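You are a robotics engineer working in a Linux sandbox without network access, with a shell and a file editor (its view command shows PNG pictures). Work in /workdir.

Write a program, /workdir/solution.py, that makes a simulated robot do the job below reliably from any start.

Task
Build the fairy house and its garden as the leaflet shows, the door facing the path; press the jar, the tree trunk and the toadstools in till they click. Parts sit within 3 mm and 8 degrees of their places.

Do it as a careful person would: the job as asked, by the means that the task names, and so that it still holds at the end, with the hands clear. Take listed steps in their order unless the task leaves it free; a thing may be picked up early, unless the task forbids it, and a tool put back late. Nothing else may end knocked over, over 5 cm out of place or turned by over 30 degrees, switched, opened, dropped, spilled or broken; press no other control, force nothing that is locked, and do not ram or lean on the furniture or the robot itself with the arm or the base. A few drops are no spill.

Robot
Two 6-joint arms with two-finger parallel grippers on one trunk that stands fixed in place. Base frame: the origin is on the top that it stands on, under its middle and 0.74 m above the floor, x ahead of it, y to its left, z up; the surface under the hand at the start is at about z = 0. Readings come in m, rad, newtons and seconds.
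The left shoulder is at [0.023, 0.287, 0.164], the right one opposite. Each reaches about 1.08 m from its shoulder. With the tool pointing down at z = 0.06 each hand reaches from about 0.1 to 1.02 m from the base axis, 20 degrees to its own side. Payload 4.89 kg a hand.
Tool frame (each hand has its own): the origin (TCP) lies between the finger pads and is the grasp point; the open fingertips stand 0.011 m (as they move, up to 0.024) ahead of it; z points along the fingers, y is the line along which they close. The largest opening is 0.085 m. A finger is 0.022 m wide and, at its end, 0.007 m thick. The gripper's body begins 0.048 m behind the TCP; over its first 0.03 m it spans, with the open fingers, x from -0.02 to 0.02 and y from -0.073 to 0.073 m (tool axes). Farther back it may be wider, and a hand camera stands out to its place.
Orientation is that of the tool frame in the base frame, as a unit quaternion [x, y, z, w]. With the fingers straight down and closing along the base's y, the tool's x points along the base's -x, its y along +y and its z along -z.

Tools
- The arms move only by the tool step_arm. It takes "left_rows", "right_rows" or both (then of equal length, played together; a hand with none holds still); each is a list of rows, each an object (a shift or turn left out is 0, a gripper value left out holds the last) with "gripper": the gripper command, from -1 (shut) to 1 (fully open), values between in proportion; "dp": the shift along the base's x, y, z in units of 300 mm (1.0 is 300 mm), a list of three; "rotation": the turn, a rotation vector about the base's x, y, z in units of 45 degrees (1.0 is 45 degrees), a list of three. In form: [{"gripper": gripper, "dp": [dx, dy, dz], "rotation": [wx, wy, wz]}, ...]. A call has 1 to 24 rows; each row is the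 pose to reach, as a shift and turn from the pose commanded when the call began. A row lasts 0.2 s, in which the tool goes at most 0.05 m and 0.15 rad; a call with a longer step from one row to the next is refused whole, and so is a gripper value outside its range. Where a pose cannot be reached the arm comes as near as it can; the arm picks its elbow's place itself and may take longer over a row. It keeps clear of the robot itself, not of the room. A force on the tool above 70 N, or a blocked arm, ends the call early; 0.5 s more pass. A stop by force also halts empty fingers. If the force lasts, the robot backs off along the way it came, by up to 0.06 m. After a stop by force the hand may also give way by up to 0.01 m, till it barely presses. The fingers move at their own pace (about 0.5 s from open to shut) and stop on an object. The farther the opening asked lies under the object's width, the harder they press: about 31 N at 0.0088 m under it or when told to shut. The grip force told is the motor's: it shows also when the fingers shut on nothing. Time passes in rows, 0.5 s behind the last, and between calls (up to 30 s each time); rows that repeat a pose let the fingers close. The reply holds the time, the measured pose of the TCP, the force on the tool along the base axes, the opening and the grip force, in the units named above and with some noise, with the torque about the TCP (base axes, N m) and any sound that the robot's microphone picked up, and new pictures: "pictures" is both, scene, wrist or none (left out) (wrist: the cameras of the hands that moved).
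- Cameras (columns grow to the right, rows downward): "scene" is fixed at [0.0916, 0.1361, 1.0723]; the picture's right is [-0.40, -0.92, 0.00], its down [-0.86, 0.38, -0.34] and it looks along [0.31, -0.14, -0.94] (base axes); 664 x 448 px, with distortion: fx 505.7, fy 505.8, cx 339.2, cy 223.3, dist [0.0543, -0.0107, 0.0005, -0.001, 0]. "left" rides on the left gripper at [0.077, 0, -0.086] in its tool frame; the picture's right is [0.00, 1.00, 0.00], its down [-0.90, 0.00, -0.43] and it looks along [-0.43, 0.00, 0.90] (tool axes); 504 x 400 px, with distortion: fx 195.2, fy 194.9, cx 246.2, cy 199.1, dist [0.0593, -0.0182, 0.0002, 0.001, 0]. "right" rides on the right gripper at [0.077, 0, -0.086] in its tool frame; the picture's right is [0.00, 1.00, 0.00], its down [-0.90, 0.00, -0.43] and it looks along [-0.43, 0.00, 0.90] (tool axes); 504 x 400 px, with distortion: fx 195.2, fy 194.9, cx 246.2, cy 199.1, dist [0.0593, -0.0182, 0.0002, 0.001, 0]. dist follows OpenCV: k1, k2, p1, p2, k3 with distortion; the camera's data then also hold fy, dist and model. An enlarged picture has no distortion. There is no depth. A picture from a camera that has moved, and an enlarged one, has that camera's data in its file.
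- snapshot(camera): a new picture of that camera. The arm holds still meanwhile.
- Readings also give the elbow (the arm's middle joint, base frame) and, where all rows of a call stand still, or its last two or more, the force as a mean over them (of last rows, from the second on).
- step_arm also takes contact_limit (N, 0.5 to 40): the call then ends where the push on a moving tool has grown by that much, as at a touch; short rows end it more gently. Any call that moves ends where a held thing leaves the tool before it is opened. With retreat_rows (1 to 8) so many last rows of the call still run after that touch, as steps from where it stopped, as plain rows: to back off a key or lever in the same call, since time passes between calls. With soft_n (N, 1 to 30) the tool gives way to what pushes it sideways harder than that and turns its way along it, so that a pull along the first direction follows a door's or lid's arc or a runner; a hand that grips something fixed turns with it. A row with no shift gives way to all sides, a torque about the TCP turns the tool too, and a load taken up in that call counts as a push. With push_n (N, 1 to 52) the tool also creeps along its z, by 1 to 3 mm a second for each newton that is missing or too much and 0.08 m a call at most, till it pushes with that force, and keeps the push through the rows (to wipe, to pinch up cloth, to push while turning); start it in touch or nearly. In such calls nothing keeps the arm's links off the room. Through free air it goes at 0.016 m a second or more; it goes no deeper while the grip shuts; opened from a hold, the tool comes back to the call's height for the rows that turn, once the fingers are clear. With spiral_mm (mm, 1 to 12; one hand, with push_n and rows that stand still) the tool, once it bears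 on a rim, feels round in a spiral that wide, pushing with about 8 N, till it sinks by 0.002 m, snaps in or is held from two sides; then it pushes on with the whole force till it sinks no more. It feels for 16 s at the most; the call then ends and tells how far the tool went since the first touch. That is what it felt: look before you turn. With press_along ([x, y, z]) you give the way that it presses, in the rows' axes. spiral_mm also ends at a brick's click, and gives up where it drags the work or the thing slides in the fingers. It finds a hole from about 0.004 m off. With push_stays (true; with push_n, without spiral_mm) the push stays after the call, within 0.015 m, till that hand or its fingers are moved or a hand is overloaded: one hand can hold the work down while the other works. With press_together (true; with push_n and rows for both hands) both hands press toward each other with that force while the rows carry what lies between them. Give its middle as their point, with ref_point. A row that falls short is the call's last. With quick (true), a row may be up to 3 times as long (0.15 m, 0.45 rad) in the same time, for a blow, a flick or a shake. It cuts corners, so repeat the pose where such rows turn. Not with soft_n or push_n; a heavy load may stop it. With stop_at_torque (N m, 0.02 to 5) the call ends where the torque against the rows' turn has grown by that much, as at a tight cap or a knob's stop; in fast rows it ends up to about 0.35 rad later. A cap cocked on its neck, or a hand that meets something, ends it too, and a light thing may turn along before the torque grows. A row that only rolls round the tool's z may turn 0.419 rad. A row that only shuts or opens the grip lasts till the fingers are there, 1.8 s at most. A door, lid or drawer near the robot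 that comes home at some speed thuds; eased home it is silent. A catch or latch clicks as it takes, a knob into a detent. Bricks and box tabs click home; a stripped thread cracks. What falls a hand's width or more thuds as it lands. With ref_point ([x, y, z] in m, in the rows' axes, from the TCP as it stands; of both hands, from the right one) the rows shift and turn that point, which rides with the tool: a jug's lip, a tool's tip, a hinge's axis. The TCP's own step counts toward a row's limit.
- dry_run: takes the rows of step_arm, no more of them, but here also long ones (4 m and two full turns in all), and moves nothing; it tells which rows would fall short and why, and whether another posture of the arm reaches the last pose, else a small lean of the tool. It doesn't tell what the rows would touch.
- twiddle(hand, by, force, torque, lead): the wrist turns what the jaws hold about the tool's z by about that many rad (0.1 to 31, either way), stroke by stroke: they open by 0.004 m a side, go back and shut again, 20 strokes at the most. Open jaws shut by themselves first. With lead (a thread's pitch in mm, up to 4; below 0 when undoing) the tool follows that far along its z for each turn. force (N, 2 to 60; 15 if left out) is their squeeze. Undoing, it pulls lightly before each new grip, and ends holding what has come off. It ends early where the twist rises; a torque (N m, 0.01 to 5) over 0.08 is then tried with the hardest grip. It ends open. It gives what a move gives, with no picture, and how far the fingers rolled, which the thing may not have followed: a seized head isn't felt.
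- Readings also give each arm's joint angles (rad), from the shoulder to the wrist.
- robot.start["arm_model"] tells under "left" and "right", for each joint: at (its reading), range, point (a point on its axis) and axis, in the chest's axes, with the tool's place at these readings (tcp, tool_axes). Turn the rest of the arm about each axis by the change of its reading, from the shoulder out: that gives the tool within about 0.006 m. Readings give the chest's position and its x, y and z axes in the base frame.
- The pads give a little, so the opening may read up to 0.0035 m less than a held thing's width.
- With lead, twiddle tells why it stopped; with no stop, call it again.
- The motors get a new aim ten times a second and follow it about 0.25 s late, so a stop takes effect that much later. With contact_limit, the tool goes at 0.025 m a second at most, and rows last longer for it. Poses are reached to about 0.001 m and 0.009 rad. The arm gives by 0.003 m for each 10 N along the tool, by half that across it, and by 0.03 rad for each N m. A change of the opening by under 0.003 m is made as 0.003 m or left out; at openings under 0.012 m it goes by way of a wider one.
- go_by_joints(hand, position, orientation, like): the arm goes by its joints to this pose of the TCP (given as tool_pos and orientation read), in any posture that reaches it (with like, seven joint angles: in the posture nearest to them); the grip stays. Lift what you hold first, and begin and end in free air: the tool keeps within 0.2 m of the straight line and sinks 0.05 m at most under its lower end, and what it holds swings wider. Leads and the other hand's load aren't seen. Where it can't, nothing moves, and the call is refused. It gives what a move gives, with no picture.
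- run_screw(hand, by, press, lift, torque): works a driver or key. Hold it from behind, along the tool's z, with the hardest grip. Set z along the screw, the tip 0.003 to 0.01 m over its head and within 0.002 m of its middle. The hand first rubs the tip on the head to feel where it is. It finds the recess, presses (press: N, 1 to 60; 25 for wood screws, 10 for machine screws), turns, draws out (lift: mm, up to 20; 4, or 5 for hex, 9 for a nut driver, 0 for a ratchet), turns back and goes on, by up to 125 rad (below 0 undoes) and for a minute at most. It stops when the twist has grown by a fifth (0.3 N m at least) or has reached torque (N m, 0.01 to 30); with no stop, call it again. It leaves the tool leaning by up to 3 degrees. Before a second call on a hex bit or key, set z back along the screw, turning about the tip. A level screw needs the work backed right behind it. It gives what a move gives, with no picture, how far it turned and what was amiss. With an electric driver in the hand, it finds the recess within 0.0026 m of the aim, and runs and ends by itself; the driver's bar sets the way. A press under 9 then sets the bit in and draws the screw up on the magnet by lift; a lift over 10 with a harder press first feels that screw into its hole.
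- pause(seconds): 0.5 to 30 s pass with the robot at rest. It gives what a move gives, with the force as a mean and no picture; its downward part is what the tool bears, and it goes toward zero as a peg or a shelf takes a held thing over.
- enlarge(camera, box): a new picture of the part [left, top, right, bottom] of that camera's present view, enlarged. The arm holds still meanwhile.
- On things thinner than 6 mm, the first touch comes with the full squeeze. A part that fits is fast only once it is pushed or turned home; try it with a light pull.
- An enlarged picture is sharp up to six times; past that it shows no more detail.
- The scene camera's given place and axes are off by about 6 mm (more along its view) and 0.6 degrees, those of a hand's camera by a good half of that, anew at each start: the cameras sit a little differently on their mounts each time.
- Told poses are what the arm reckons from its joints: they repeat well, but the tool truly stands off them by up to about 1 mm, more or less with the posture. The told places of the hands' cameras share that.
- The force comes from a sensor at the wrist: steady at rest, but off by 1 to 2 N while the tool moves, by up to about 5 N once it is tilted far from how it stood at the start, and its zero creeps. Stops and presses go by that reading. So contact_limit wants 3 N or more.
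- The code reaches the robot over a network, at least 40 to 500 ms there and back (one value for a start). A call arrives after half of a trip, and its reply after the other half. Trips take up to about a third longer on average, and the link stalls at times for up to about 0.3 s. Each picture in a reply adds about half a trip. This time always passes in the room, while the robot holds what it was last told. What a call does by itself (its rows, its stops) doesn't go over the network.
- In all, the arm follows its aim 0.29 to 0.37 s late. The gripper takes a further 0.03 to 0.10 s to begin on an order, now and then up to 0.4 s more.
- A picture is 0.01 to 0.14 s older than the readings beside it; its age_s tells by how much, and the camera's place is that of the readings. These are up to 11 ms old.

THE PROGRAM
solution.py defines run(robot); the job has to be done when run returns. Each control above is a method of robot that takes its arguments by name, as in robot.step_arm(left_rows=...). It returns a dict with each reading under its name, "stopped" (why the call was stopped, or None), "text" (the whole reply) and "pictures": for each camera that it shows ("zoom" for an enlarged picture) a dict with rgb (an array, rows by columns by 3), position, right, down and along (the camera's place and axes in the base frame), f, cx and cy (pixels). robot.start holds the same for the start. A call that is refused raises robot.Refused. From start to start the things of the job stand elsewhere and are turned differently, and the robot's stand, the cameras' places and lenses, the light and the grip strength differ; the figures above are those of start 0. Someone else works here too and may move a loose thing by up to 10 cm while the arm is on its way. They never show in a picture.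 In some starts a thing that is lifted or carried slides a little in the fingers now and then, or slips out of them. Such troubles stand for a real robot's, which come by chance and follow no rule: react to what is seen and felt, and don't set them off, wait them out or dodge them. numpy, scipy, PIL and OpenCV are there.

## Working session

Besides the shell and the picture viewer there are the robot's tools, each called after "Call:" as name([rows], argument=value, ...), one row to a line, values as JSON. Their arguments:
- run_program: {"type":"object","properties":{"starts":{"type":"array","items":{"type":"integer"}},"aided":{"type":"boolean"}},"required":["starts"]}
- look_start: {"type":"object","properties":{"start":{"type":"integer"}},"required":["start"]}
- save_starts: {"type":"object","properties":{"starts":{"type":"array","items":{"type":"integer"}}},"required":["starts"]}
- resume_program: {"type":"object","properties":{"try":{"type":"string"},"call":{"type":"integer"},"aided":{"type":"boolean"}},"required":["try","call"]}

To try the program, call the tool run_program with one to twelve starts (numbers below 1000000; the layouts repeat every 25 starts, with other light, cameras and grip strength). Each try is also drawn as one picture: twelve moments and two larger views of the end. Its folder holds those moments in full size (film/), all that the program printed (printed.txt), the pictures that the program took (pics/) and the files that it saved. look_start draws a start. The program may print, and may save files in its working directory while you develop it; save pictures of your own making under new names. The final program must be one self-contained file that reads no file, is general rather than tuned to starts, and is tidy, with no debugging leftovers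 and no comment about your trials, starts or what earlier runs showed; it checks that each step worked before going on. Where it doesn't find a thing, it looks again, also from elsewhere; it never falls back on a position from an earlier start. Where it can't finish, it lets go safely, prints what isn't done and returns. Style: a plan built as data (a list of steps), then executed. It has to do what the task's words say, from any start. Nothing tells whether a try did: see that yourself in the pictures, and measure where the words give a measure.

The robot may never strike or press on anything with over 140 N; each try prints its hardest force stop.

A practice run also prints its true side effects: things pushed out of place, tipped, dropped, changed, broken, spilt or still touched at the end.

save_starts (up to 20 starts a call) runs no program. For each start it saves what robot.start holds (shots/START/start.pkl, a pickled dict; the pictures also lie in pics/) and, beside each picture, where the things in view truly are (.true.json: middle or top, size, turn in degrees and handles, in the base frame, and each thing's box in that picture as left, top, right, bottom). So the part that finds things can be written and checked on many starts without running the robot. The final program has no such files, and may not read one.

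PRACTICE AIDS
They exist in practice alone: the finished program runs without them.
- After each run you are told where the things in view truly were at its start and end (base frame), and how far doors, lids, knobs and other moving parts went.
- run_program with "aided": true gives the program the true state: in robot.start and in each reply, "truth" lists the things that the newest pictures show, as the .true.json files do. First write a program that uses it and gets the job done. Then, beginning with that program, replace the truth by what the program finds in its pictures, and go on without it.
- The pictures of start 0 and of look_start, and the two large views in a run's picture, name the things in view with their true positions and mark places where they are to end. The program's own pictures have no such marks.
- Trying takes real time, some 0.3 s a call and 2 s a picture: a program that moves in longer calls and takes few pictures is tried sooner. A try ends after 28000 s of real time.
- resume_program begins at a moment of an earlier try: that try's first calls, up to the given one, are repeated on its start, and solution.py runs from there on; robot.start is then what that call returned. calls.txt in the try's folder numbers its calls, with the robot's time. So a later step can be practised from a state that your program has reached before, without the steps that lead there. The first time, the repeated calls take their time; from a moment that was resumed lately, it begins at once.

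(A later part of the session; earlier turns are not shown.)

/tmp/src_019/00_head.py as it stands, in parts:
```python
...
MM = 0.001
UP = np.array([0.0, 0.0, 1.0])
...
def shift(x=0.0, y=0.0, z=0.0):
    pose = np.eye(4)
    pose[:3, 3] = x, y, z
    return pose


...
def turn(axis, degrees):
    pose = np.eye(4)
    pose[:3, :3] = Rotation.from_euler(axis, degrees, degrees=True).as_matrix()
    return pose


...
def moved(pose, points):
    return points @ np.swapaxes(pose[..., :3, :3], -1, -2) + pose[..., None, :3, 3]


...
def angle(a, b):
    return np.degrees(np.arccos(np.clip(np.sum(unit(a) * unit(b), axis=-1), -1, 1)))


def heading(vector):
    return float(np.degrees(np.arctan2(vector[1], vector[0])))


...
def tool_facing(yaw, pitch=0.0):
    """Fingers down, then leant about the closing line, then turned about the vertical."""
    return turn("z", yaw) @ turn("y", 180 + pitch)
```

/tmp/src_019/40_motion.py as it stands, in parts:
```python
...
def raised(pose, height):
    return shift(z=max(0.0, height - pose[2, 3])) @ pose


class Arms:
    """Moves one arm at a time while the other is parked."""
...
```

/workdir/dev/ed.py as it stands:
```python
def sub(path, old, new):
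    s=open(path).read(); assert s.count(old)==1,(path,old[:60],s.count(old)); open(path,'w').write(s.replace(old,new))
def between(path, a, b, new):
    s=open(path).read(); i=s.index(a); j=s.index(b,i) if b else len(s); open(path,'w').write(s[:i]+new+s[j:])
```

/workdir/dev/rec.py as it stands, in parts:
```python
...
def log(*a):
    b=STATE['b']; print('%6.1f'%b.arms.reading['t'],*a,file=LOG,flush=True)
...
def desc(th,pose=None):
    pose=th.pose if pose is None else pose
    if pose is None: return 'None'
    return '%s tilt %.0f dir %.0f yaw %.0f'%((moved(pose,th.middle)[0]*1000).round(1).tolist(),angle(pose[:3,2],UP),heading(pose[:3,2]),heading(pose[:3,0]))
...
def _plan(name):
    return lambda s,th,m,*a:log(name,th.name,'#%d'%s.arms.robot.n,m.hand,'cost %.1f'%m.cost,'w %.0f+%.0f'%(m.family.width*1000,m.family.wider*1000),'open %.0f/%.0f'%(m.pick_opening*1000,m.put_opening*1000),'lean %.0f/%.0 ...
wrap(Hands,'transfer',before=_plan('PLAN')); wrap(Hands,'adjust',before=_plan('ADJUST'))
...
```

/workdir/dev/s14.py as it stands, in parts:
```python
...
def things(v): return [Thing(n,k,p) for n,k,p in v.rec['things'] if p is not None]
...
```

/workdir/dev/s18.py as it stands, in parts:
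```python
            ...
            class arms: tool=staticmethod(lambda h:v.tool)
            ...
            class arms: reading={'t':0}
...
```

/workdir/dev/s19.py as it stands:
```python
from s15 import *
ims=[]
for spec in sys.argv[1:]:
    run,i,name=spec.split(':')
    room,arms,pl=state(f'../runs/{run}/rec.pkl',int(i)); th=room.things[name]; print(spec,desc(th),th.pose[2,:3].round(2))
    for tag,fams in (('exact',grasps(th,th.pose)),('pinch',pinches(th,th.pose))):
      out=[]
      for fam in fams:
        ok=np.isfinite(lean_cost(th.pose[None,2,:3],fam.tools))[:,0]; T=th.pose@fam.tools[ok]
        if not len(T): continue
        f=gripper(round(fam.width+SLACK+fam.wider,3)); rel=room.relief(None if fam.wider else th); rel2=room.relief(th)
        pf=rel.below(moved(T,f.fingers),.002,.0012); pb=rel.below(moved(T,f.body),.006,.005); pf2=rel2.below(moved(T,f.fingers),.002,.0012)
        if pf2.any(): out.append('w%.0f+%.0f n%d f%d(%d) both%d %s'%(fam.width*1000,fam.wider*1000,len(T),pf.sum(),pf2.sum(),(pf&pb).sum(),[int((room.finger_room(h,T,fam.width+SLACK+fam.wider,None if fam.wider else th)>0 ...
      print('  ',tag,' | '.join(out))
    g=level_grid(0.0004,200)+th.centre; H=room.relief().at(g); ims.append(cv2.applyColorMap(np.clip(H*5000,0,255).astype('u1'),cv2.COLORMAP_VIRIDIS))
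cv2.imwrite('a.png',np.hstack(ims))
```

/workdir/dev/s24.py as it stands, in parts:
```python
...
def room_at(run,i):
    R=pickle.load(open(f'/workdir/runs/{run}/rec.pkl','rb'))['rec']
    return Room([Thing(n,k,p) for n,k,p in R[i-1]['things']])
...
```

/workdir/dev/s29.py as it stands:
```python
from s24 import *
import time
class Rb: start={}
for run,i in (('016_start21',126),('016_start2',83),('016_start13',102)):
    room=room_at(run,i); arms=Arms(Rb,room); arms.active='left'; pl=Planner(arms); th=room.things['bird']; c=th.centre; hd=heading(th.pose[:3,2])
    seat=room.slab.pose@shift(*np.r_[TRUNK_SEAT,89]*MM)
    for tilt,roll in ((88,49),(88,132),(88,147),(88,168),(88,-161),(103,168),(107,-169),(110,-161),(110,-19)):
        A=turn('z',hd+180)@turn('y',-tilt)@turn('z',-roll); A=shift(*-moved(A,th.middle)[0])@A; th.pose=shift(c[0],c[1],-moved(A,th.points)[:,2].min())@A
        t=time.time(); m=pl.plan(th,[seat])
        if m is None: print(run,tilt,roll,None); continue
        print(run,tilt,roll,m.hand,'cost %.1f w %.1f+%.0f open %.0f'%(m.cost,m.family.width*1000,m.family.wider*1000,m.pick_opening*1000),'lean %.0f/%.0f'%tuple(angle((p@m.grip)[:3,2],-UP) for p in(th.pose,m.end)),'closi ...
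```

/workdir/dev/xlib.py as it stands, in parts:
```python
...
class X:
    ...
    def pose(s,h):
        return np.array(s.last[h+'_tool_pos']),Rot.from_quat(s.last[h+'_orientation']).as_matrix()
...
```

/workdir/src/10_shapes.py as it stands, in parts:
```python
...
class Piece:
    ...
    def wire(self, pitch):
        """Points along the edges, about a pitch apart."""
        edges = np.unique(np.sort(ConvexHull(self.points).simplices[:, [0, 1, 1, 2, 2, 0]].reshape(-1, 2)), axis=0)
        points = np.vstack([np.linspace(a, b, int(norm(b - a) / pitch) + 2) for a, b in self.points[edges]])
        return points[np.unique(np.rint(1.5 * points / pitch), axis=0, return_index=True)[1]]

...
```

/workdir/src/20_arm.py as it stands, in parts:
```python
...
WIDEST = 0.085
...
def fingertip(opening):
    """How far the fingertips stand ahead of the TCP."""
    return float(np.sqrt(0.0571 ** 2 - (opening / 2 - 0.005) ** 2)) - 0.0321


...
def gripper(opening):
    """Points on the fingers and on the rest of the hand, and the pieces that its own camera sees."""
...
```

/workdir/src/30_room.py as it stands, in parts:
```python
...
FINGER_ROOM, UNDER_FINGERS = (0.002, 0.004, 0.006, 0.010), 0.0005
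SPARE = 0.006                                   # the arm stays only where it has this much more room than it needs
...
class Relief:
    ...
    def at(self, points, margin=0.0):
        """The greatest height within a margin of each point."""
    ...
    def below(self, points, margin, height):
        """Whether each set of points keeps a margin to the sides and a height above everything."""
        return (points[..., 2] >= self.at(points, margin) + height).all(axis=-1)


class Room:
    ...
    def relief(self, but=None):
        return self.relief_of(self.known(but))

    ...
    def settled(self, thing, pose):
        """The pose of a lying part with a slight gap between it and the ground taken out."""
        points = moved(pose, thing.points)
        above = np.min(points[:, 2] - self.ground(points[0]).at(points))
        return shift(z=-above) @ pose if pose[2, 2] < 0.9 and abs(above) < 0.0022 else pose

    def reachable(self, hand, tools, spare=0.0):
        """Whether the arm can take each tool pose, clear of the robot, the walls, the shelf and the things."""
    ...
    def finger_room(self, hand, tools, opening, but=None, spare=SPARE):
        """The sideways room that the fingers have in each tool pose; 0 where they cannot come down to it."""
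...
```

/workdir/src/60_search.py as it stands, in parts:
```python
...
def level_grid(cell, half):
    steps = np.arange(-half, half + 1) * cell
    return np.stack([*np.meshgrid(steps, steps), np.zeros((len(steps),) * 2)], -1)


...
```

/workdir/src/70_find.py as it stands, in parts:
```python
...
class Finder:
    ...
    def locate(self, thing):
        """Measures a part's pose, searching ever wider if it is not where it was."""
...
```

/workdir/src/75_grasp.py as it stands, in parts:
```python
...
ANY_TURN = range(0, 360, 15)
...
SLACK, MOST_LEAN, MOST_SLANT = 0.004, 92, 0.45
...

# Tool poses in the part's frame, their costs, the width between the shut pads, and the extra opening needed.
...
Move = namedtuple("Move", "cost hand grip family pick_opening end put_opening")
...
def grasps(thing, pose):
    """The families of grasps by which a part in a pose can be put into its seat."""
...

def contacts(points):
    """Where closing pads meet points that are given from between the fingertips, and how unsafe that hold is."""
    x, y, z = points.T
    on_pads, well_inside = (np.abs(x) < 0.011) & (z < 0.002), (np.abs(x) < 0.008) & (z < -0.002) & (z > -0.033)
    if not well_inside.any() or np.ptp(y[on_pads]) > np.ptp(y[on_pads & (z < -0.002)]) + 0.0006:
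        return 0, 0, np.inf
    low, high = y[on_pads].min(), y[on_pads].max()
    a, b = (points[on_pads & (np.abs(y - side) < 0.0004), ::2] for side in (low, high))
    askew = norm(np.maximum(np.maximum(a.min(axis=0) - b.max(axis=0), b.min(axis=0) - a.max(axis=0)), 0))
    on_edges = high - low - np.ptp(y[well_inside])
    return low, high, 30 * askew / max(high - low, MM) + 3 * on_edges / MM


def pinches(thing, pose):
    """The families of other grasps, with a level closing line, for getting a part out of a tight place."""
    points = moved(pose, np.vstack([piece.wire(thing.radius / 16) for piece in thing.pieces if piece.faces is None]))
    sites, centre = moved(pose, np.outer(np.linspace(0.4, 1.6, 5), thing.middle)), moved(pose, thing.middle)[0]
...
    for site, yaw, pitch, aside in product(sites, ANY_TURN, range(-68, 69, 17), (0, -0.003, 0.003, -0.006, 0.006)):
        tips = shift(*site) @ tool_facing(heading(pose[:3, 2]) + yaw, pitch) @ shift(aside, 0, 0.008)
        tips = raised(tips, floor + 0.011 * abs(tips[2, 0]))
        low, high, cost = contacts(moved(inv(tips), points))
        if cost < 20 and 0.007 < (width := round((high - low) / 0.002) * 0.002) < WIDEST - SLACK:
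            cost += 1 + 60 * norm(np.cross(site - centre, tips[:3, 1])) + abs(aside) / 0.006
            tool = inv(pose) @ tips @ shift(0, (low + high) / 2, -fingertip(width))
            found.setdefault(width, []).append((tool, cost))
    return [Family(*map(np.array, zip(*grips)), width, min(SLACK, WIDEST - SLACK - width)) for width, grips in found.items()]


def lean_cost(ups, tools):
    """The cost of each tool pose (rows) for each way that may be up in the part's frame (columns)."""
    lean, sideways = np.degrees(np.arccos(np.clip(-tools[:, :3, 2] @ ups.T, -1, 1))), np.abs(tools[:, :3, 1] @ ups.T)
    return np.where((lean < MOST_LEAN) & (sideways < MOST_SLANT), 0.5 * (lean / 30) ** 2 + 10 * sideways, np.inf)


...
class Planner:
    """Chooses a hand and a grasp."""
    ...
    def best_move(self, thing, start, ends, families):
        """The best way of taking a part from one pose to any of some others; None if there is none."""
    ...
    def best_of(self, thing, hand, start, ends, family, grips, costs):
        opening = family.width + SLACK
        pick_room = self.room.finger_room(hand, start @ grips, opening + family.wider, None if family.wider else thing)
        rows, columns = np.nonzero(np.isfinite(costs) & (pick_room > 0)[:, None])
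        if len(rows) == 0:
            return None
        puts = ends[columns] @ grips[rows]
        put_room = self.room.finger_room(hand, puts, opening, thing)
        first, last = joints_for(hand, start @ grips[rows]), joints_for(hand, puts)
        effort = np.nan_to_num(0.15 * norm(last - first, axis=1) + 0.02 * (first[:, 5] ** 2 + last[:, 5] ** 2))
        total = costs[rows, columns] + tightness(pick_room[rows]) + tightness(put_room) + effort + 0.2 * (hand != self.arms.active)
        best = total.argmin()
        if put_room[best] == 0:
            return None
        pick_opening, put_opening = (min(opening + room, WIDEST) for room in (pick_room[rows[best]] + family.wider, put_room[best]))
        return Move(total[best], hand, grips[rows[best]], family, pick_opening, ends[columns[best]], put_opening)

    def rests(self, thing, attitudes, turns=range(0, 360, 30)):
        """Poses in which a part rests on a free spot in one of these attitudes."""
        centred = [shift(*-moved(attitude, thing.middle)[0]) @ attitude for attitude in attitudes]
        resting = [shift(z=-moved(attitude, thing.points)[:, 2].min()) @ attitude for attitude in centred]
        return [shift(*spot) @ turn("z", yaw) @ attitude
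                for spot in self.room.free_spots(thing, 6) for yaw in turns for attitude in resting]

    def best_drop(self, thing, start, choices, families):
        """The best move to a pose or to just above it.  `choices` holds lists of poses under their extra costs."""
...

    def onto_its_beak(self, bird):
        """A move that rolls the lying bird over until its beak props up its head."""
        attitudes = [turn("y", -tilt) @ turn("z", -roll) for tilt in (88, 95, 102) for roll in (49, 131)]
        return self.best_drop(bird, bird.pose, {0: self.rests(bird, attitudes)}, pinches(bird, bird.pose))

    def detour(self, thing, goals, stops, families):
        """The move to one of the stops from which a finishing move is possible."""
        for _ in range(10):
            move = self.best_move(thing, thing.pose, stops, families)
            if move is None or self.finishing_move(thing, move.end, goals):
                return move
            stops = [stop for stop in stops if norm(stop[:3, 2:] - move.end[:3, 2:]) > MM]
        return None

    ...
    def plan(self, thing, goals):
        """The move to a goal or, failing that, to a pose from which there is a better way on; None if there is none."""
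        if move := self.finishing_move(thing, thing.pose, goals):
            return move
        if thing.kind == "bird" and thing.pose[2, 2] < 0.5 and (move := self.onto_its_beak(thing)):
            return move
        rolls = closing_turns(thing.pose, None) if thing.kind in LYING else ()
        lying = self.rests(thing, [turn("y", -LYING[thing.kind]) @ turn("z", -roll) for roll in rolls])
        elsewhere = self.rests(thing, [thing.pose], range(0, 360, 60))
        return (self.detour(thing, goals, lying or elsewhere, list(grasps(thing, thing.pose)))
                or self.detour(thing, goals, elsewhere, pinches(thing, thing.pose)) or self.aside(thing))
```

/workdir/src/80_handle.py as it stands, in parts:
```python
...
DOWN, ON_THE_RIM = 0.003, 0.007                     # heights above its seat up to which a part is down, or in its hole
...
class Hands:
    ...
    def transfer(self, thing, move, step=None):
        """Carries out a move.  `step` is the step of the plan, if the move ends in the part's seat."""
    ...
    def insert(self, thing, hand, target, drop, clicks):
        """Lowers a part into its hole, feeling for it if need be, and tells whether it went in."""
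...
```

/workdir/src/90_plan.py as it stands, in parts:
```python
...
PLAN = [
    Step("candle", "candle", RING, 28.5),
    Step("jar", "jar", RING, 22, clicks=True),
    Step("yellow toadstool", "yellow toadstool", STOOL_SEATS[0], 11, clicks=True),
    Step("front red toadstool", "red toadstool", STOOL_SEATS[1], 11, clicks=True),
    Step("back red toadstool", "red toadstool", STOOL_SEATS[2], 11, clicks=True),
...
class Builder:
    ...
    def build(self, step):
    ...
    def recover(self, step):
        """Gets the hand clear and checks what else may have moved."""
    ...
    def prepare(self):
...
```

```bash
cd /workdir; python3 - <<'E'
import sys; sys.path.insert(0,'dev')
from ed import *
f='src/75_grasp.py'
between(f,'def contacts(points):','def lean_cost(','''def contacts(points):
    """Where closing pads meet points that are given from between the fingertips, and how unsafe that hold is."""
    x, y, z = points.T
    near, well_inside = (np.abs(x) < 0.0125) & (z < 0.0015), (np.abs(x) < 0.0085) & (z < -0.0025) & (z > -0.033)
    if not well_inside.any():
        return 0, 0, np.inf
    low, high = y[well_inside].min(), y[well_inside].max()
    a, b = (points[well_inside & (np.abs(y - side) < 0.0004), ::2] for side in (low, high))
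    askew = norm(np.maximum(np.maximum(a.min(axis=0) - b.max(axis=0), b.min(axis=0) - a.max(axis=0)), 0))
    on_edges = np.ptp(y[near]) - (high - low)
    on_tips = sum(norm(np.ptp(patch, axis=0)) < 0.002 for patch in (a, b))
    return low, high, (8 * askew / max(high - low, MM)) ** 2 + 5 * on_edges / MM + 3 * on_tips


def pinches(thing, pose):
    """The families of other grasps, with a level closing line, for getting a part out of a tight place."""
    points = moved(pose, np.vstack([piece.wire(thing.radius / 20) for piece in thing.pieces if piece.faces is None]))
    sites, centre = moved(pose, np.outer(np.linspace(0, 2, 7), thing.middle)), moved(pose, thing.middle)[0]
    found, floor = {}, points[:, 2].min() + 2 * UNDER_FINGERS
    for site, yaw, pitch, aside in product(sites, ANY_TURN, range(-68, 69, 17), (0, -0.003, 0.003, -0.006, 0.006)):
        tips = shift(*site) @ tool_facing(heading(pose[:3, 2]) + yaw, pitch) @ shift(aside, 0, 0.007)
        tips = raised(tips, floor + 0.011 * abs(tips[2, 0]))
        low, high, cost = contacts(moved(inv(tips), points))
        if cost < 9 and 0.005 < (width := round((high - low) / 0.002) * 0.002) < WIDEST - SLACK:
            cost += 1 + 60 * norm(np.cross(site - centre, tips[:3, 1])) + abs(aside) / 0.012
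            tool = inv(pose) @ tips @ shift(0, (low + high) / 2, -fingertip(width))
            found.setdefault(width, []).append((tool, cost))
    return [Family(*map(np.array, zip(*grips)), width, min(SLACK, WIDEST - SLACK - width))
            for width, grips in found.items()]


''')
between(f,'    def onto_its_beak(','    def detour(','''    def level_out(self, bird):
        """A move that lays the bird down level, best of all so that its beak props up its head."""
        choices = {cost: self.rests(bird, [turn("y", -tilt) @ turn("z", -90 - side * roll) for tilt in tilts for side in (-1, 1)])
                   for cost, roll, tilts in ((0, 41, (88, 95, 102)), (3, 57, (88,)), (5, 78, (88,)))}
        return self.best_drop(bird, bird.pose, choices, pinches(bird, bird.pose))

''')
sub(f,'self.onto_its_beak(thing)','self.level_out(thing)')
E
./build.sh dev/rec.py; cd dev; python3 s29.py
```

```text
2008 solution.py
016_start21 88 49 left cost 6.7 w 12.0+0 open 26 lean 2/86 closing vs axis 90 end tilt 0 roll 107 low 89.0 1s
016_start21 88 132 left cost 7.1 w 12.1+0 open 26 lean 2/90 closing vs axis 90 end tilt 0 roll -163 low 89.0 0s
016_start21 88 147 left cost 5.6 w 13.8+0 open 28 lean 2/90 closing vs axis 90 end tilt 0 roll -133 low 89.0 0s
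016_start21 88 168 left cost 5.6 w 15.1+0 open 29 lean 2/90 closing vs axis 90 end tilt 0 roll -133 low 89.0 0s
016_start21 88 -161 left cost 7.1 w 14.8+0 open 29 lean 2/90 closing vs axis 90 end tilt 0 roll -103 low 89.0 0s
016_start21 103 168 left cost 10.3 w 22.0+4 open 32 lean 51/36 closing vs axis 90 end tilt 88 roll 168 low 18.0 9s
016_start21 107 -169 left cost 15.1 w 26.0+4 open 38 lean 17/19 closing vs axis 104 end tilt 88 roll 168 low 21.0 7s
016_start21 110 -161 left cost 16.7 w 24.0+4 open 34 lean 0/38 closing vs axis 48 end tilt 88 roll 168 low 21.0 6s
016_start21 110 -19 left cost 24.3 w 26.0+4 open 36 lean 68/45 closing vs axis 76 end tilt 88 roll 12 low 24.0 4s
016_start2 88 49 left cost 8.2 w 22.0+4 open 32 lean 51/51 closing vs axis 45 end tilt 88 roll 49 low 18.0 15s
016_start2 88 132 left cost 8.9 w 20.0+4 open 30 lean 51/52 closing vs axis 45 end tilt 88 roll 131 low 18.0 15s
016_start2 88 147 left cost 11.1 w 22.0+4 open 34 lean 51/51 closing vs axis 75 end tilt 88 roll 147 low 18.0 18s
016_start2 88 168 left cost 11.0 w 22.0+4 open 32 lean 51/51 closing vs axis 75 end tilt 88 roll 168 low 18.0 14s
016_start2 88 -161 left cost 22.8 w 20.0+4 open 30 lean 68/49 closing vs axis 135 end tilt 88 roll 168 low 21.0 10s
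016_start2 103 168 left cost 10.3 w 22.0+4 open 32 lean 51/36 closing vs axis 90 end tilt 88 roll 168 low 18.0 14s
016_start2 107 -169 left cost 18.8 w 26.0+4 open 36 lean 51/31 closing vs axis 104 end tilt 88 roll 168 low 21.0 9s
016_start2 110 -161 left cost 23.1 w 26.0+4 open 38 lean 68/45 closing vs axis 104 end tilt 88 roll 168 low 24.0 7s
016_start2 110 -19 left cost 24.3 w 26.0+4 open 36 lean 68/45 closing vs axis 76 end tilt 88 roll 12 low 24.0 8s
016_start13 88 49 left cost 7.2 w 20.0+4 open 30 lean 17/17 closing vs axis 120 end tilt 88 roll 49 low 18.0 7s
016_start13 88 132 left cost 8.7 w 20.0+4 open 30 lean 17/18 closing vs axis 45 end tilt 88 roll 131 low 18.0 9s
016_start13 88 147 left cost 11.3 w 22.0+4 open 32 lean 17/17 closing vs axis 120 end tilt 88 roll 147 low 18.0 12s
016_start13 88 168 left cost 10.6 w 22.0+4 open 32 lean 17/17 closing vs axis 120 end tilt 88 roll 168 low 18.0 8s
016_start13 88 -161 left cost 8.2 w 20.0+4 open 30 lean 17/17 closing vs axis 45 end tilt 88 roll -161 low 18.0 8s
016_start13 103 168 left cost 11.0 w 22.0+4 open 32 lean 17/8 closing vs axis 119 end tilt 88 roll 168 low 18.0 9s
016_start13 107 -169 left cost 8.9 w 28.0+4 open 40 lean 17/17 closing vs axis 47 end tilt 107 roll -169 low 18.0 12s
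016_start13 110 -161 left cost 10.5 w 20.0+4 open 30 lean 17/17 closing vs axis 48 end tilt 110 roll -161 low 18.0 12s
016_start13 110 -19 left cost 14.1 w 30.0+4 open 40 lean 51/14 closing vs axis 36 end tilt 88 roll 12 low 18.0 5s
```

```bash
cd /workdir/dev; cat > s30.py <<'E'
from s24 import *
class Rb: start={}
run,i='016_start21',126
room=room_at(run,i); arms=Arms(Rb,room); arms.active='left'; pl=Planner(arms); th=room.things['bird']; c=th.centre; hd=heading(th.pose[:3,2])
for tilt,roll in ((88,49),(103,168),(110,-161)):
    A=turn('z',hd+180)@turn('y',-tilt)@turn('z',-roll); A=shift(*-moved(A,th.middle)[0])@A; th.pose=shift(c[0],c[1],-moved(A,th.points)[:,2].min())@A
    print(tilt,roll)
    for fam in sorted(pinches(th,th.pose),key=lambda f:f.width):
        ok=room.finger_room('left',th.pose@fam.tools,fam.width+SLACK+fam.wider,None)>0
        print('  w%.0f n%d min %.1f'%(fam.width*1000,len(fam.costs),fam.costs.min()),'free',ok.sum(),'%.1f'%fam.costs[ok].min() if ok.any() else '')
E
python3 s30.py
```

```text
88 49
  w6 n48 min 2.0 free 0 
  w10 n2 min 9.1 free 2 9.1
  w12 n4 min 8.6 free 2 8.7
  w14 n16 min 9.0 free 0 
  w16 n50 min 2.1 free 0 
  w18 n230 min 6.7 free 36 6.7
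  w20 n558 min 3.2 free 200 3.2
  w22 n126 min 2.4 free 2 10.7
  w24 n4 min 7.6 free 0 
  w26 n44 min 7.7 free 0 
  w30 n64 min 8.8 free 0 
  w32 n288 min 3.5 free 0 
  w34 n1338 min 1.0 free 0 
103 168
  w6 n78 min 2.0 free 0 
  w14 n22 min 7.9 free 3 9.0
  w16 n26 min 1.9 free 0 
  w18 n8 min 8.9 free 0 
  w20 n48 min 4.6 free 6 8.8
  w22 n550 min 1.0 free 78 1.0
  w24 n2 min 10.6 free 0 
  w26 n44 min 3.9 free 0 
  w28 n524 min 1.2 free 0 
  w30 n38 min 8.2 free 0 
  w32 n740 min 2.8 free 0 
  w34 n810 min 1.2 free 0 
110 -161
  w6 n80 min 2.0 free 0 
  w14 n42 min 7.5 free 12 7.6
  w16 n68 min 1.8 free 1 8.7
  w18 n12 min 7.2 free 0 
  w20 n36 min 4.4 free 3 10.0
  w22 n134 min 4.0 free 4 4.3
  w24 n32 min 5.5 free 22 5.5
  w26 n148 min 4.9 free 104 4.9
  w30 n64 min 4.7 free 0 
  w32 n1288 min 2.0 free 0 
  w34 n310 min 2.1 free 0 
```

```bash
cd /workdir; python3 - <<'E'
import sys; sys.path.insert(0,'dev')
from ed import *
f='src/75_grasp.py'
between(f,'def contacts(points):','def pinches(','''def contacts(points, up):
    """Where closing pads meet some points, and how unsafe that hold is; all is given from between the fingertips."""
    x, y, z = points.T
    well_inside = (np.abs(x) < 0.0085) & (z < -0.0025) & (z > -0.033)
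    under = [(np.abs(x - drop * up[0]) < 0.0125) & (z - drop * up[2] < 0.0015) for drop in np.arange(0, 0.03, 0.005)]
    if not well_inside.any() or z[under[0]].min() < -0.055:
        return 0, 0, np.inf
    low, high = y[well_inside].min(), y[well_inside].max()
    a, b = (points[well_inside & (np.abs(y - side) < 0.0004), ::2] for side in (low, high))
    askew = norm(np.maximum(np.maximum(a.min(axis=0) - b.max(axis=0), b.min(axis=0) - a.max(axis=0)), 0))
    in_the_way = np.ptp(y[np.any(under, axis=0)]) - (high - low)
    on_tips = sum(norm(np.ptp(patch, axis=0)) < 0.002 for patch in (a, b))
    return low, high, (8 * askew / max(high - low, MM)) ** 2 + 5 * in_the_way / MM + 3 * on_tips


''')
sub(f,'contacts(moved(inv(tips), points))','contacts(moved(inv(tips), points), tips[2, :3])')
sub(f,'''    return [Family(*map(np.array, zip(*grips)), width, min(SLACK, WIDEST - SLACK - width))
            for width, grips in found.items()]''','''    return [Family(*map(np.array, zip(*grips)), width) for width, grips in found.items()]''')
sub(f,'''# Tool poses in the part's frame, their costs, the width between the shut pads, and the extra opening needed.
Family = namedtuple("Family", "tools costs width wider", defaults=(0.0,))''','''# Tool poses in the part's frame, their costs, and the width between the shut pads.
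Family = namedtuple("Family", "tools costs width")''')
sub(f,'opening + family.wider, None if family.wider else thing)','opening, thing)')
sub(f,'(pick_room[rows[best]] + family.wider, put_room[best])','(pick_room[rows[best]], put_room[best])')
sub('dev/rec.py',"'w %.0f+%.0f'%(m.family.width*1000,m.family.wider*1000)","'w %.0f'%(m.family.width*1000)")
sub('dev/s29.py',"w %.1f+%.0f open %.0f'%(m.cost,m.family.width*1000,m.family.wider*1000,","w %.1f open %.0f'%(m.cost,m.family.width*1000,")
s=open('dev/s19.py').read().replace('+fam.wider','').replace('None if fam.wider else th','th').replace('fam.wider*1000','0'); open('dev/s19.py','w').write(s)
E
./build.sh dev/rec.py; cd dev; python3 s29.py | grep -v "end tilt 0"
```

```text
2008 solution.py
016_start21 103 168 left cost 9.3 w 22.0 open 28 lean 34/19 closing vs axis 90 end tilt 88 roll 168 low 18.0 13s
016_start21 107 -169 left cost 13.1 w 22.0 open 32 lean 0/47 closing vs axis 34 end tilt 88 roll 147 low 18.0 7s
016_start21 110 -161 left cost 12.8 w 22.0 open 32 lean 0/38 closing vs axis 36 end tilt 88 roll 168 low 18.0 7s
016_start21 110 -19 left cost 16.8 w 20.0 open 26 lean 0/38 closing vs axis 48 end tilt 88 roll 12 low -0.0 6s
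016_start2 88 49 left cost 6.2 w 22.0 open 36 lean 51/51 closing vs axis 45 end tilt 88 roll 49 low 18.0 10s
016_start2 88 132 left cost 6.9 w 20.0 open 34 lean 51/52 closing vs axis 45 end tilt 88 roll 131 low 18.0 10s
016_start2 88 147 left cost 9.5 w 20.0 open 34 lean 51/51 closing vs axis 90 end tilt 88 roll 147 low 18.0 12s
016_start2 88 168 left cost 9.0 w 22.0 open 36 lean 51/51 closing vs axis 75 end tilt 88 roll 168 low 18.0 13s
016_start2 88 -161 left cost 20.8 w 20.0 open 34 lean 68/49 closing vs axis 135 end tilt 88 roll 168 low 21.0 10s
016_start2 103 168 left cost 8.3 w 22.0 open 36 lean 51/36 closing vs axis 90 end tilt 88 roll 168 low 18.0 13s
016_start2 107 -169 left cost 16.8 w 26.0 open 40 lean 51/31 closing vs axis 104 end tilt 88 roll 168 low 21.0 11s
016_start2 110 -161 left cost 20.1 w 20.0 open 34 lean 68/32 closing vs axis 132 end tilt 88 roll 168 low 18.0 10s
016_start2 110 -19 left cost 22.3 w 26.0 open 40 lean 68/45 closing vs axis 76 end tilt 88 roll 12 low 24.0 9s
016_start13 88 49 left cost 5.2 w 20.0 open 34 lean 17/17 closing vs axis 120 end tilt 88 roll 49 low 18.0 4s
016_start13 88 132 left cost 6.7 w 20.0 open 34 lean 17/18 closing vs axis 45 end tilt 88 roll 131 low 18.0 7s
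016_start13 88 147 left cost 9.6 w 22.0 open 32 lean 17/17 closing vs axis 120 end tilt 88 roll 147 low 18.0 8s
016_start13 88 168 left cost 8.9 w 22.0 open 32 lean 17/17 closing vs axis 120 end tilt 88 roll 168 low 18.0 7s
016_start13 88 -161 left cost 6.2 w 20.0 open 34 lean 17/17 closing vs axis 45 end tilt 88 roll -161 low 18.0 10s
016_start13 103 168 left cost 9.6 w 22.0 open 36 lean 17/8 closing vs axis 119 end tilt 88 roll 168 low 18.0 6s
016_start13 107 -169 left cost 8.9 w 28.0 open 36 lean 17/17 closing vs axis 47 end tilt 107 roll -169 low 18.0 15s
016_start13 110 -161 left cost 9.6 w 20.0 open 34 lean 68/68 closing vs axis 48 end tilt 110 roll -161 low 18.0 11s
016_start13 110 -19 left cost 12.8 w 32.0 open 38 lean 68/5 closing vs axis 25 end tilt 88 roll 49 low 18.0 5s
```

```bash
cd /workdir/dev; cat > s30.py <<'E'
from s24 import *
class Rb: start={}
run,i='016_start21',126
room=room_at(run,i); arms=Arms(Rb,room); arms.active='left'; pl=Planner(arms); th=room.things['bird']; c=th.centre; hd=heading(th.pose[:3,2])
for tilt,roll in ((88,49),(110,-161)):
    A=turn('z',hd+180)@turn('y',-tilt)@turn('z',-roll); A=shift(*-moved(A,th.middle)[0])@A; th.pose=shift(c[0],c[1],-moved(A,th.points)[:,2].min())@A
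    print(tilt,roll)
    for fam in sorted(pinches(th,th.pose),key=lambda f:f.width):
        if not (fam.width<.007 or fam.width>.031): continue
        T=th.pose@fam.tools; g=gripper(round(fam.width+SLACK,3)); rel=room.relief(th)
        ok=room.finger_room('left',T,fam.width+SLACK,th)>0
        print('  w%.0f n%d min %.1f'%(fam.width*1000,len(fam.costs),fam.costs.min()),'free',ok.sum(),'fingers',rel.below(moved(T,g.fingers),.002,.0005).sum(),'body',rel.below(moved(T,g.body),.006,.005).sum(),'reach',room.reachable('left',T,SPARE).sum(),'lowest %.1f'%(1000*moved(T,g.fingers)[...,2].min(axis=1).max()))
g=level_grid(0.0004,200)+th.centre; H=room.relief().at(g); cv2.imwrite('a.png',cv2.applyColorMap(np.clip(H*5000,0,255).astype('u1'),cv2.COLORMAP_VIRIDIS))
E
python3 s30.py
```

```text
88 49
  w6 n48 min 2.0 free 0 fingers 0 body 25 reach 28 lowest 1.0
  w32 n288 min 3.5 free 0 fingers 0 body 155 reach 117 lowest 3.3
  w34 n1338 min 1.0 free 0 fingers 0 body 804 reach 520 lowest 3.4
110 -161
  w6 n80 min 2.0 free 0 fingers 0 body 39 reach 43 lowest 7.7
  w32 n1288 min 2.0 free 0 fingers 0 body 674 reach 600 lowest 6.1
  w34 n310 min 2.1 free 0 fingers 0 body 169 reach 122 lowest 4.2
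```

View /workdir/dev/a.png

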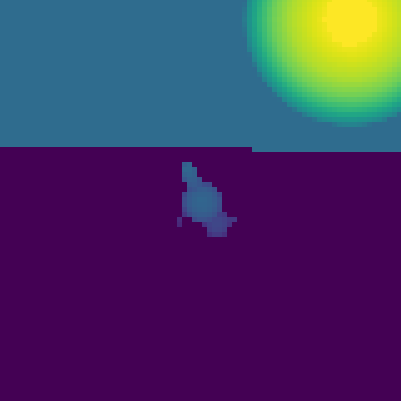

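```bash
cd /workdir/dev; grep -v hunch ../runs/016_start18/log.txt | cut -c1-170 | grep -E "toadstool|fence" | head -22; python3 s29.py 2>&1 | head -0
```

```text
 133.8 mapped yellow toadstool [457.9, 483.0, 20.6] tilt 30 dir -171 yaw -88
 133.8 mapped front red toadstool [340.1, -315.6, 28.6] tilt 1 dir -49 yaw -1
 133.8 mapped back red toadstool [349.7, -201.8, 10.3] tilt 70 dir 1 yaw 89
 133.8 mapped left side fence [225.0, -268.5, 29.6] tilt 0 dir -32 yaw 90
 133.8 mapped left front fence [280.0, -268.7, 29.6] tilt 0 dir -34 yaw 90
 133.8 mapped right front fence [280.0, -362.3, 29.8] tilt 0 dir -38 yaw 90
 133.8 mapped right side fence [224.8, -362.5, 29.6] tilt 1 dir -39 yaw 90
 285.7 examine yellow toadstool pic 43 0.20 None True 
 330.1 examine yellow toadstool pic 51 0.72 [295.1, -425.9, 11.2] tilt 71 dir -18 yaw 69 True | err [0.1, -0.9, 1.2] true tilt 72 yaw 149.0
 340.0 examine right front fence pic 53 0.77 [279.5, -362.6, 28.9] tilt 0 dir 42 yaw 90 True | err [-0.5, -0.6, -0.1] true tilt 0 yaw -90.0
 340.0 PLAN right front fence #161 right cost 0.1 w 6+0 open 20/20 lean 0/0 to [285.0, -362.0, 40.0] tilt 0 dir 42 yaw 90 
 356.9 track right front fence pic 54 sup 0.99 moved [0.6, -0.7, 0.0] | err [0.0, -1.2, -0.1] true tilt 0 yaw -90.0
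 379.4 examine yellow toadstool pic 56 0.70 [294.6, -425.6, 10.4] tilt 71 dir -19 yaw 72 True | err [-0.4, -0.6, 0.4] true tilt 72 yaw 148.0
 389.8 examine right front fence pic 58 0.74 [271.0, -363.0, 33.9] tilt 28 dir -180 yaw -90 True | err [0.0, -1.0, 0.9] true tilt 28 yaw -90.0
 389.8 PLAN right front fence #185 right cost 1.4 w 58+0 open 72/72 lean 17/17 to [285.0, -362.0, 38.5] tilt 28 dir -180 yaw -90 
 397.6 track right front fence pic 59 sup 0.97 moved [1.2, 0.0, 0.0] | err [1.2, -1.0, 0.9] true tilt 28 yaw -90.0
 420.1 examine yellow toadstool pic 61 0.69 [295.5, -425.4, 11.4] tilt 71 dir -19 yaw 72 True | err [0.5, -0.4, 1.4] true tilt 72 yaw 141.0
 432.3 examine right front fence pic 63 0.70 [272.6, -362.1, 22.3] tilt 90 dir -180 yaw -90 True | err [-0.4, -0.1, 1.3] true tilt 90 yaw -90.0
 432.3 PLAN right front fence #206 right cost 3.3 w 58+4 open 68/72 lean 17/17 to [285.0, -362.0, 21.3] tilt 90 dir -180 yaw -90 
 439.9 track right front fence pic 64 sup 0.97 moved [1.1, -0.4, -0.0] | err [0.7, -0.5, 1.3] true tilt 90 yaw -90.0
 461.6 examine yellow toadstool pic 66 0.69 [295.7, -425.5, 11.2] tilt 71 dir -19 yaw 72 True | err [0.7, -0.5, 1.2] true tilt 72 yaw 141.0
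 471.4 examine right front fence pic 68 0.68 [284.1, -362.4, 22.5] tilt 90 dir 179 yaw -91 True | err [0.1, -0.4, 1.5] true tilt 90 yaw -91.0
```

```bash
cd /workdir/dev; cat > s31.py <<'E'
from s24 import *
import time
class Rb: start={}
room=room_at('016_start18',53); arms=Arms(Rb,room); arms.active='right'; pl=Planner(arms); th=room.things['yellow toadstool']; th.pose=room.settled(th,th.pose); print(desc(th))
for tag,fams in (('exact',list(grasps(th,th.pose))),('pinch',sorted(pinches(th,th.pose),key=lambda f:f.width))):
  for fam in fams:
    T=th.pose@fam.tools; T=T[np.isfinite(lean_cost(UP[None],T))[:,0]]; g=gripper(round(fam.width+SLACK,3)); rel=room.relief(th)
    ok=room.finger_room('right',T,fam.width+SLACK,th)>0; f=rel.below(moved(T,g.fingers),.002,.0005); b=rel.below(moved(T,g.body),.006,.005); r=room.reachable('right',T,SPARE)
    print(tag,'w%.0f n%d'%(fam.width*1000,len(T)),'free',ok.sum(),'fingers',f.sum(),'+body',(f&b).sum(),'fingers+reach',(f&r).sum(),'reach',r.sum(),[(round(heading(-t[:3,2])),round(angle(t[:3,2],-UP))) for t in T[f&b][::max(1,(f&b).sum()//5)]])
g=level_grid(0.0006,200)+th.centre; H=room.relief().at(g); cv2.imwrite('a.png',cv2.applyColorMap(np.clip(H*5000,0,255).astype('u1'),cv2.COLORMAP_VIRIDIS)[::-1])
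E
python3 s31.py
```

```text
[295.1, -425.9, 10.2] tilt 71 dir -18 yaw 69
exact w26 n840 free 0 fingers 0 +body 0 fingers+reach 0 reach 254 []
pinch w8 n10 free 0 fingers 0 +body 0 fingers+reach 0 reach 2 []
pinch w12 n14 free 0 fingers 0 +body 0 fingers+reach 0 reach 1 []
pinch w14 n68 free 0 fingers 0 +body 0 fingers+reach 0 reach 11 []
pinch w22 n80 free 2 fingers 20 +body 13 fingers+reach 2 reach 24 [(-63, 51), (-55, 0), (-63, 51), (-63, 51), (-63, 68), (-63, 68), (-63, 68)]
pinch w24 n442 free 2 fingers 2 +body 2 fingers+reach 2 reach 136 [(-63, 17), (-63, 17)]
pinch w26 n904 free 0 fingers 0 +body 0 fingers+reach 0 reach 254 []
pinch w28 n4 free 0 fingers 0 +body 0 fingers+reach 0 reach 0 []
pinch w30 n68 free 0 fingers 0 +body 0 fingers+reach 0 reach 10 []
pinch w32 n28 free 0 fingers 0 +body 0 fingers+reach 0 reach 0 []
pinch w38 n50 free 0 fingers 0 +body 0 fingers+reach 0 reach 11 []
pinch w40 n208 free 0 fingers 0 +body 0 fingers+reach 0 reach 14 []
pinch w42 n940 free 0 fingers 2 +body 2 fingers+reach 0 reach 268 [(-61, 0), (77, 0)]
```

View /workdir/dev/a.png

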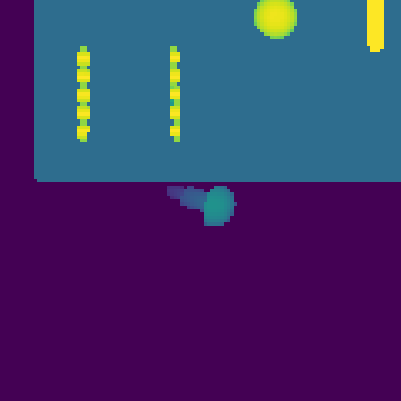

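```bash
cd /workdir; python3 - <<'E'
import sys; sys.path.insert(0,'dev')
from ed import *
f='src/75_grasp.py'
sub(f,'(0, -0.003, 0.003, -0.006, 0.006)):','MM * np.array([0, -3, 3, -6, 6, -8, 8])):')
sub(f,'if cost < 9 and','if cost < 16 and')
sub(f,'abs(aside) / 0.012','(aside / 0.006) ** 2')
E
cat > dev/drill.py <<'E'

# ---- dev only: drills
def lay_down(b,name,rng):
    th=b.room.things[name]; b.finder.locate(th); th.built=False
    tilts=(30,40) if th.kind=='bird' else (25,)
    rolls=[float(rng.choice([0,180,0,180,20,160,200,340]))] if th.kind=='bird' else [0.,180.]
    att=[turn('x',t)@turn('z',r) for t in tilts for r in rolls]
    ends=b.planner.rests(th,att,[float(y) for y in rng.choice(np.arange(0,360,15),5)])
    ends=[shift(z=float(rng.uniform(0,.012)))@e for e in ends]
    m=b.planner.best_move(th,th.pose,ends,list(grasps(th,th.pose)))
    log('=== LAY DOWN',name,m is not None)
    if m: b.hands.transfer(th,m)
def _run(robot):
    b=Builder(robot); b.prepare(); S={s.name:s for s in PLAN}; rng=np.random.default_rng(int(abs(robot.start['right_tool_pos'][0])*1e5)+DRILL_SEED)
    bird=b.room.things['bird']; lying=bird.pose[2,2]<.5
    def attempt(name):
        try: b.build(S[name]); return True
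        except Setback as e: log('=== FAILED',name,e); return False
    if lying or rng.random()<DRILL_BIRDS:
        attempt('tree trunk'); attempt('tree crown'); names=['bird']*6
    else:
        attempt('yellow toadstool'); names=['left side fence','arch','right front fence','left front fence']
    for i,name in enumerate(names):
        if b.arms.reading['t']>DRILL_TIME: break
        try:
            if i or not lying: lay_down(b,name,rng)
        except Setback as e: log('=== lay down failed',e); b.recover(S[name])
        if not attempt(name) and name=='bird': break
E
cat > dev/cfg.py <<'E'
DRILL_SEED,DRILL_BIRDS,DRILL_TIME=0,0.0,1100
E
./build.sh dev/rec.py dev/drill.py dev/cfg.py; cd dev; python3 s31.py | cut -c1-60 | grep -v "free 0"; (OPENBLAS_NUM_THREADS=1 timeout 550 python3 fake.py 2 > /tmp/f2.txt 2>&1 &  OPENBLAS_NUM_THREADS=1 timeout 550 python3 fake.py 0 > /tmp/f0.txt 2>&1; wait); tail -n 5 /tmp/f2.txt /tmp/f0.txt | cut -c1-200
```

```text
2037 solution.py
[295.1, -425.9, 10.2] tilt 71 dir -18 yaw 69
pinch w22 n220 free 11 fingers 46 +body 33 fingers+reach 11 
pinch w24 n874 free 2 fingers 2 +body 2 fingers+reach 2 reac
==> /tmp/f2.txt <==
== start 2 19
89 pictures, t 476.7999999999999 cpu 138
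calls 235

==> /tmp/f0.txt <==
== start 0 19
65 pictures, t 353.20000000000016 cpu 116
calls 167
```

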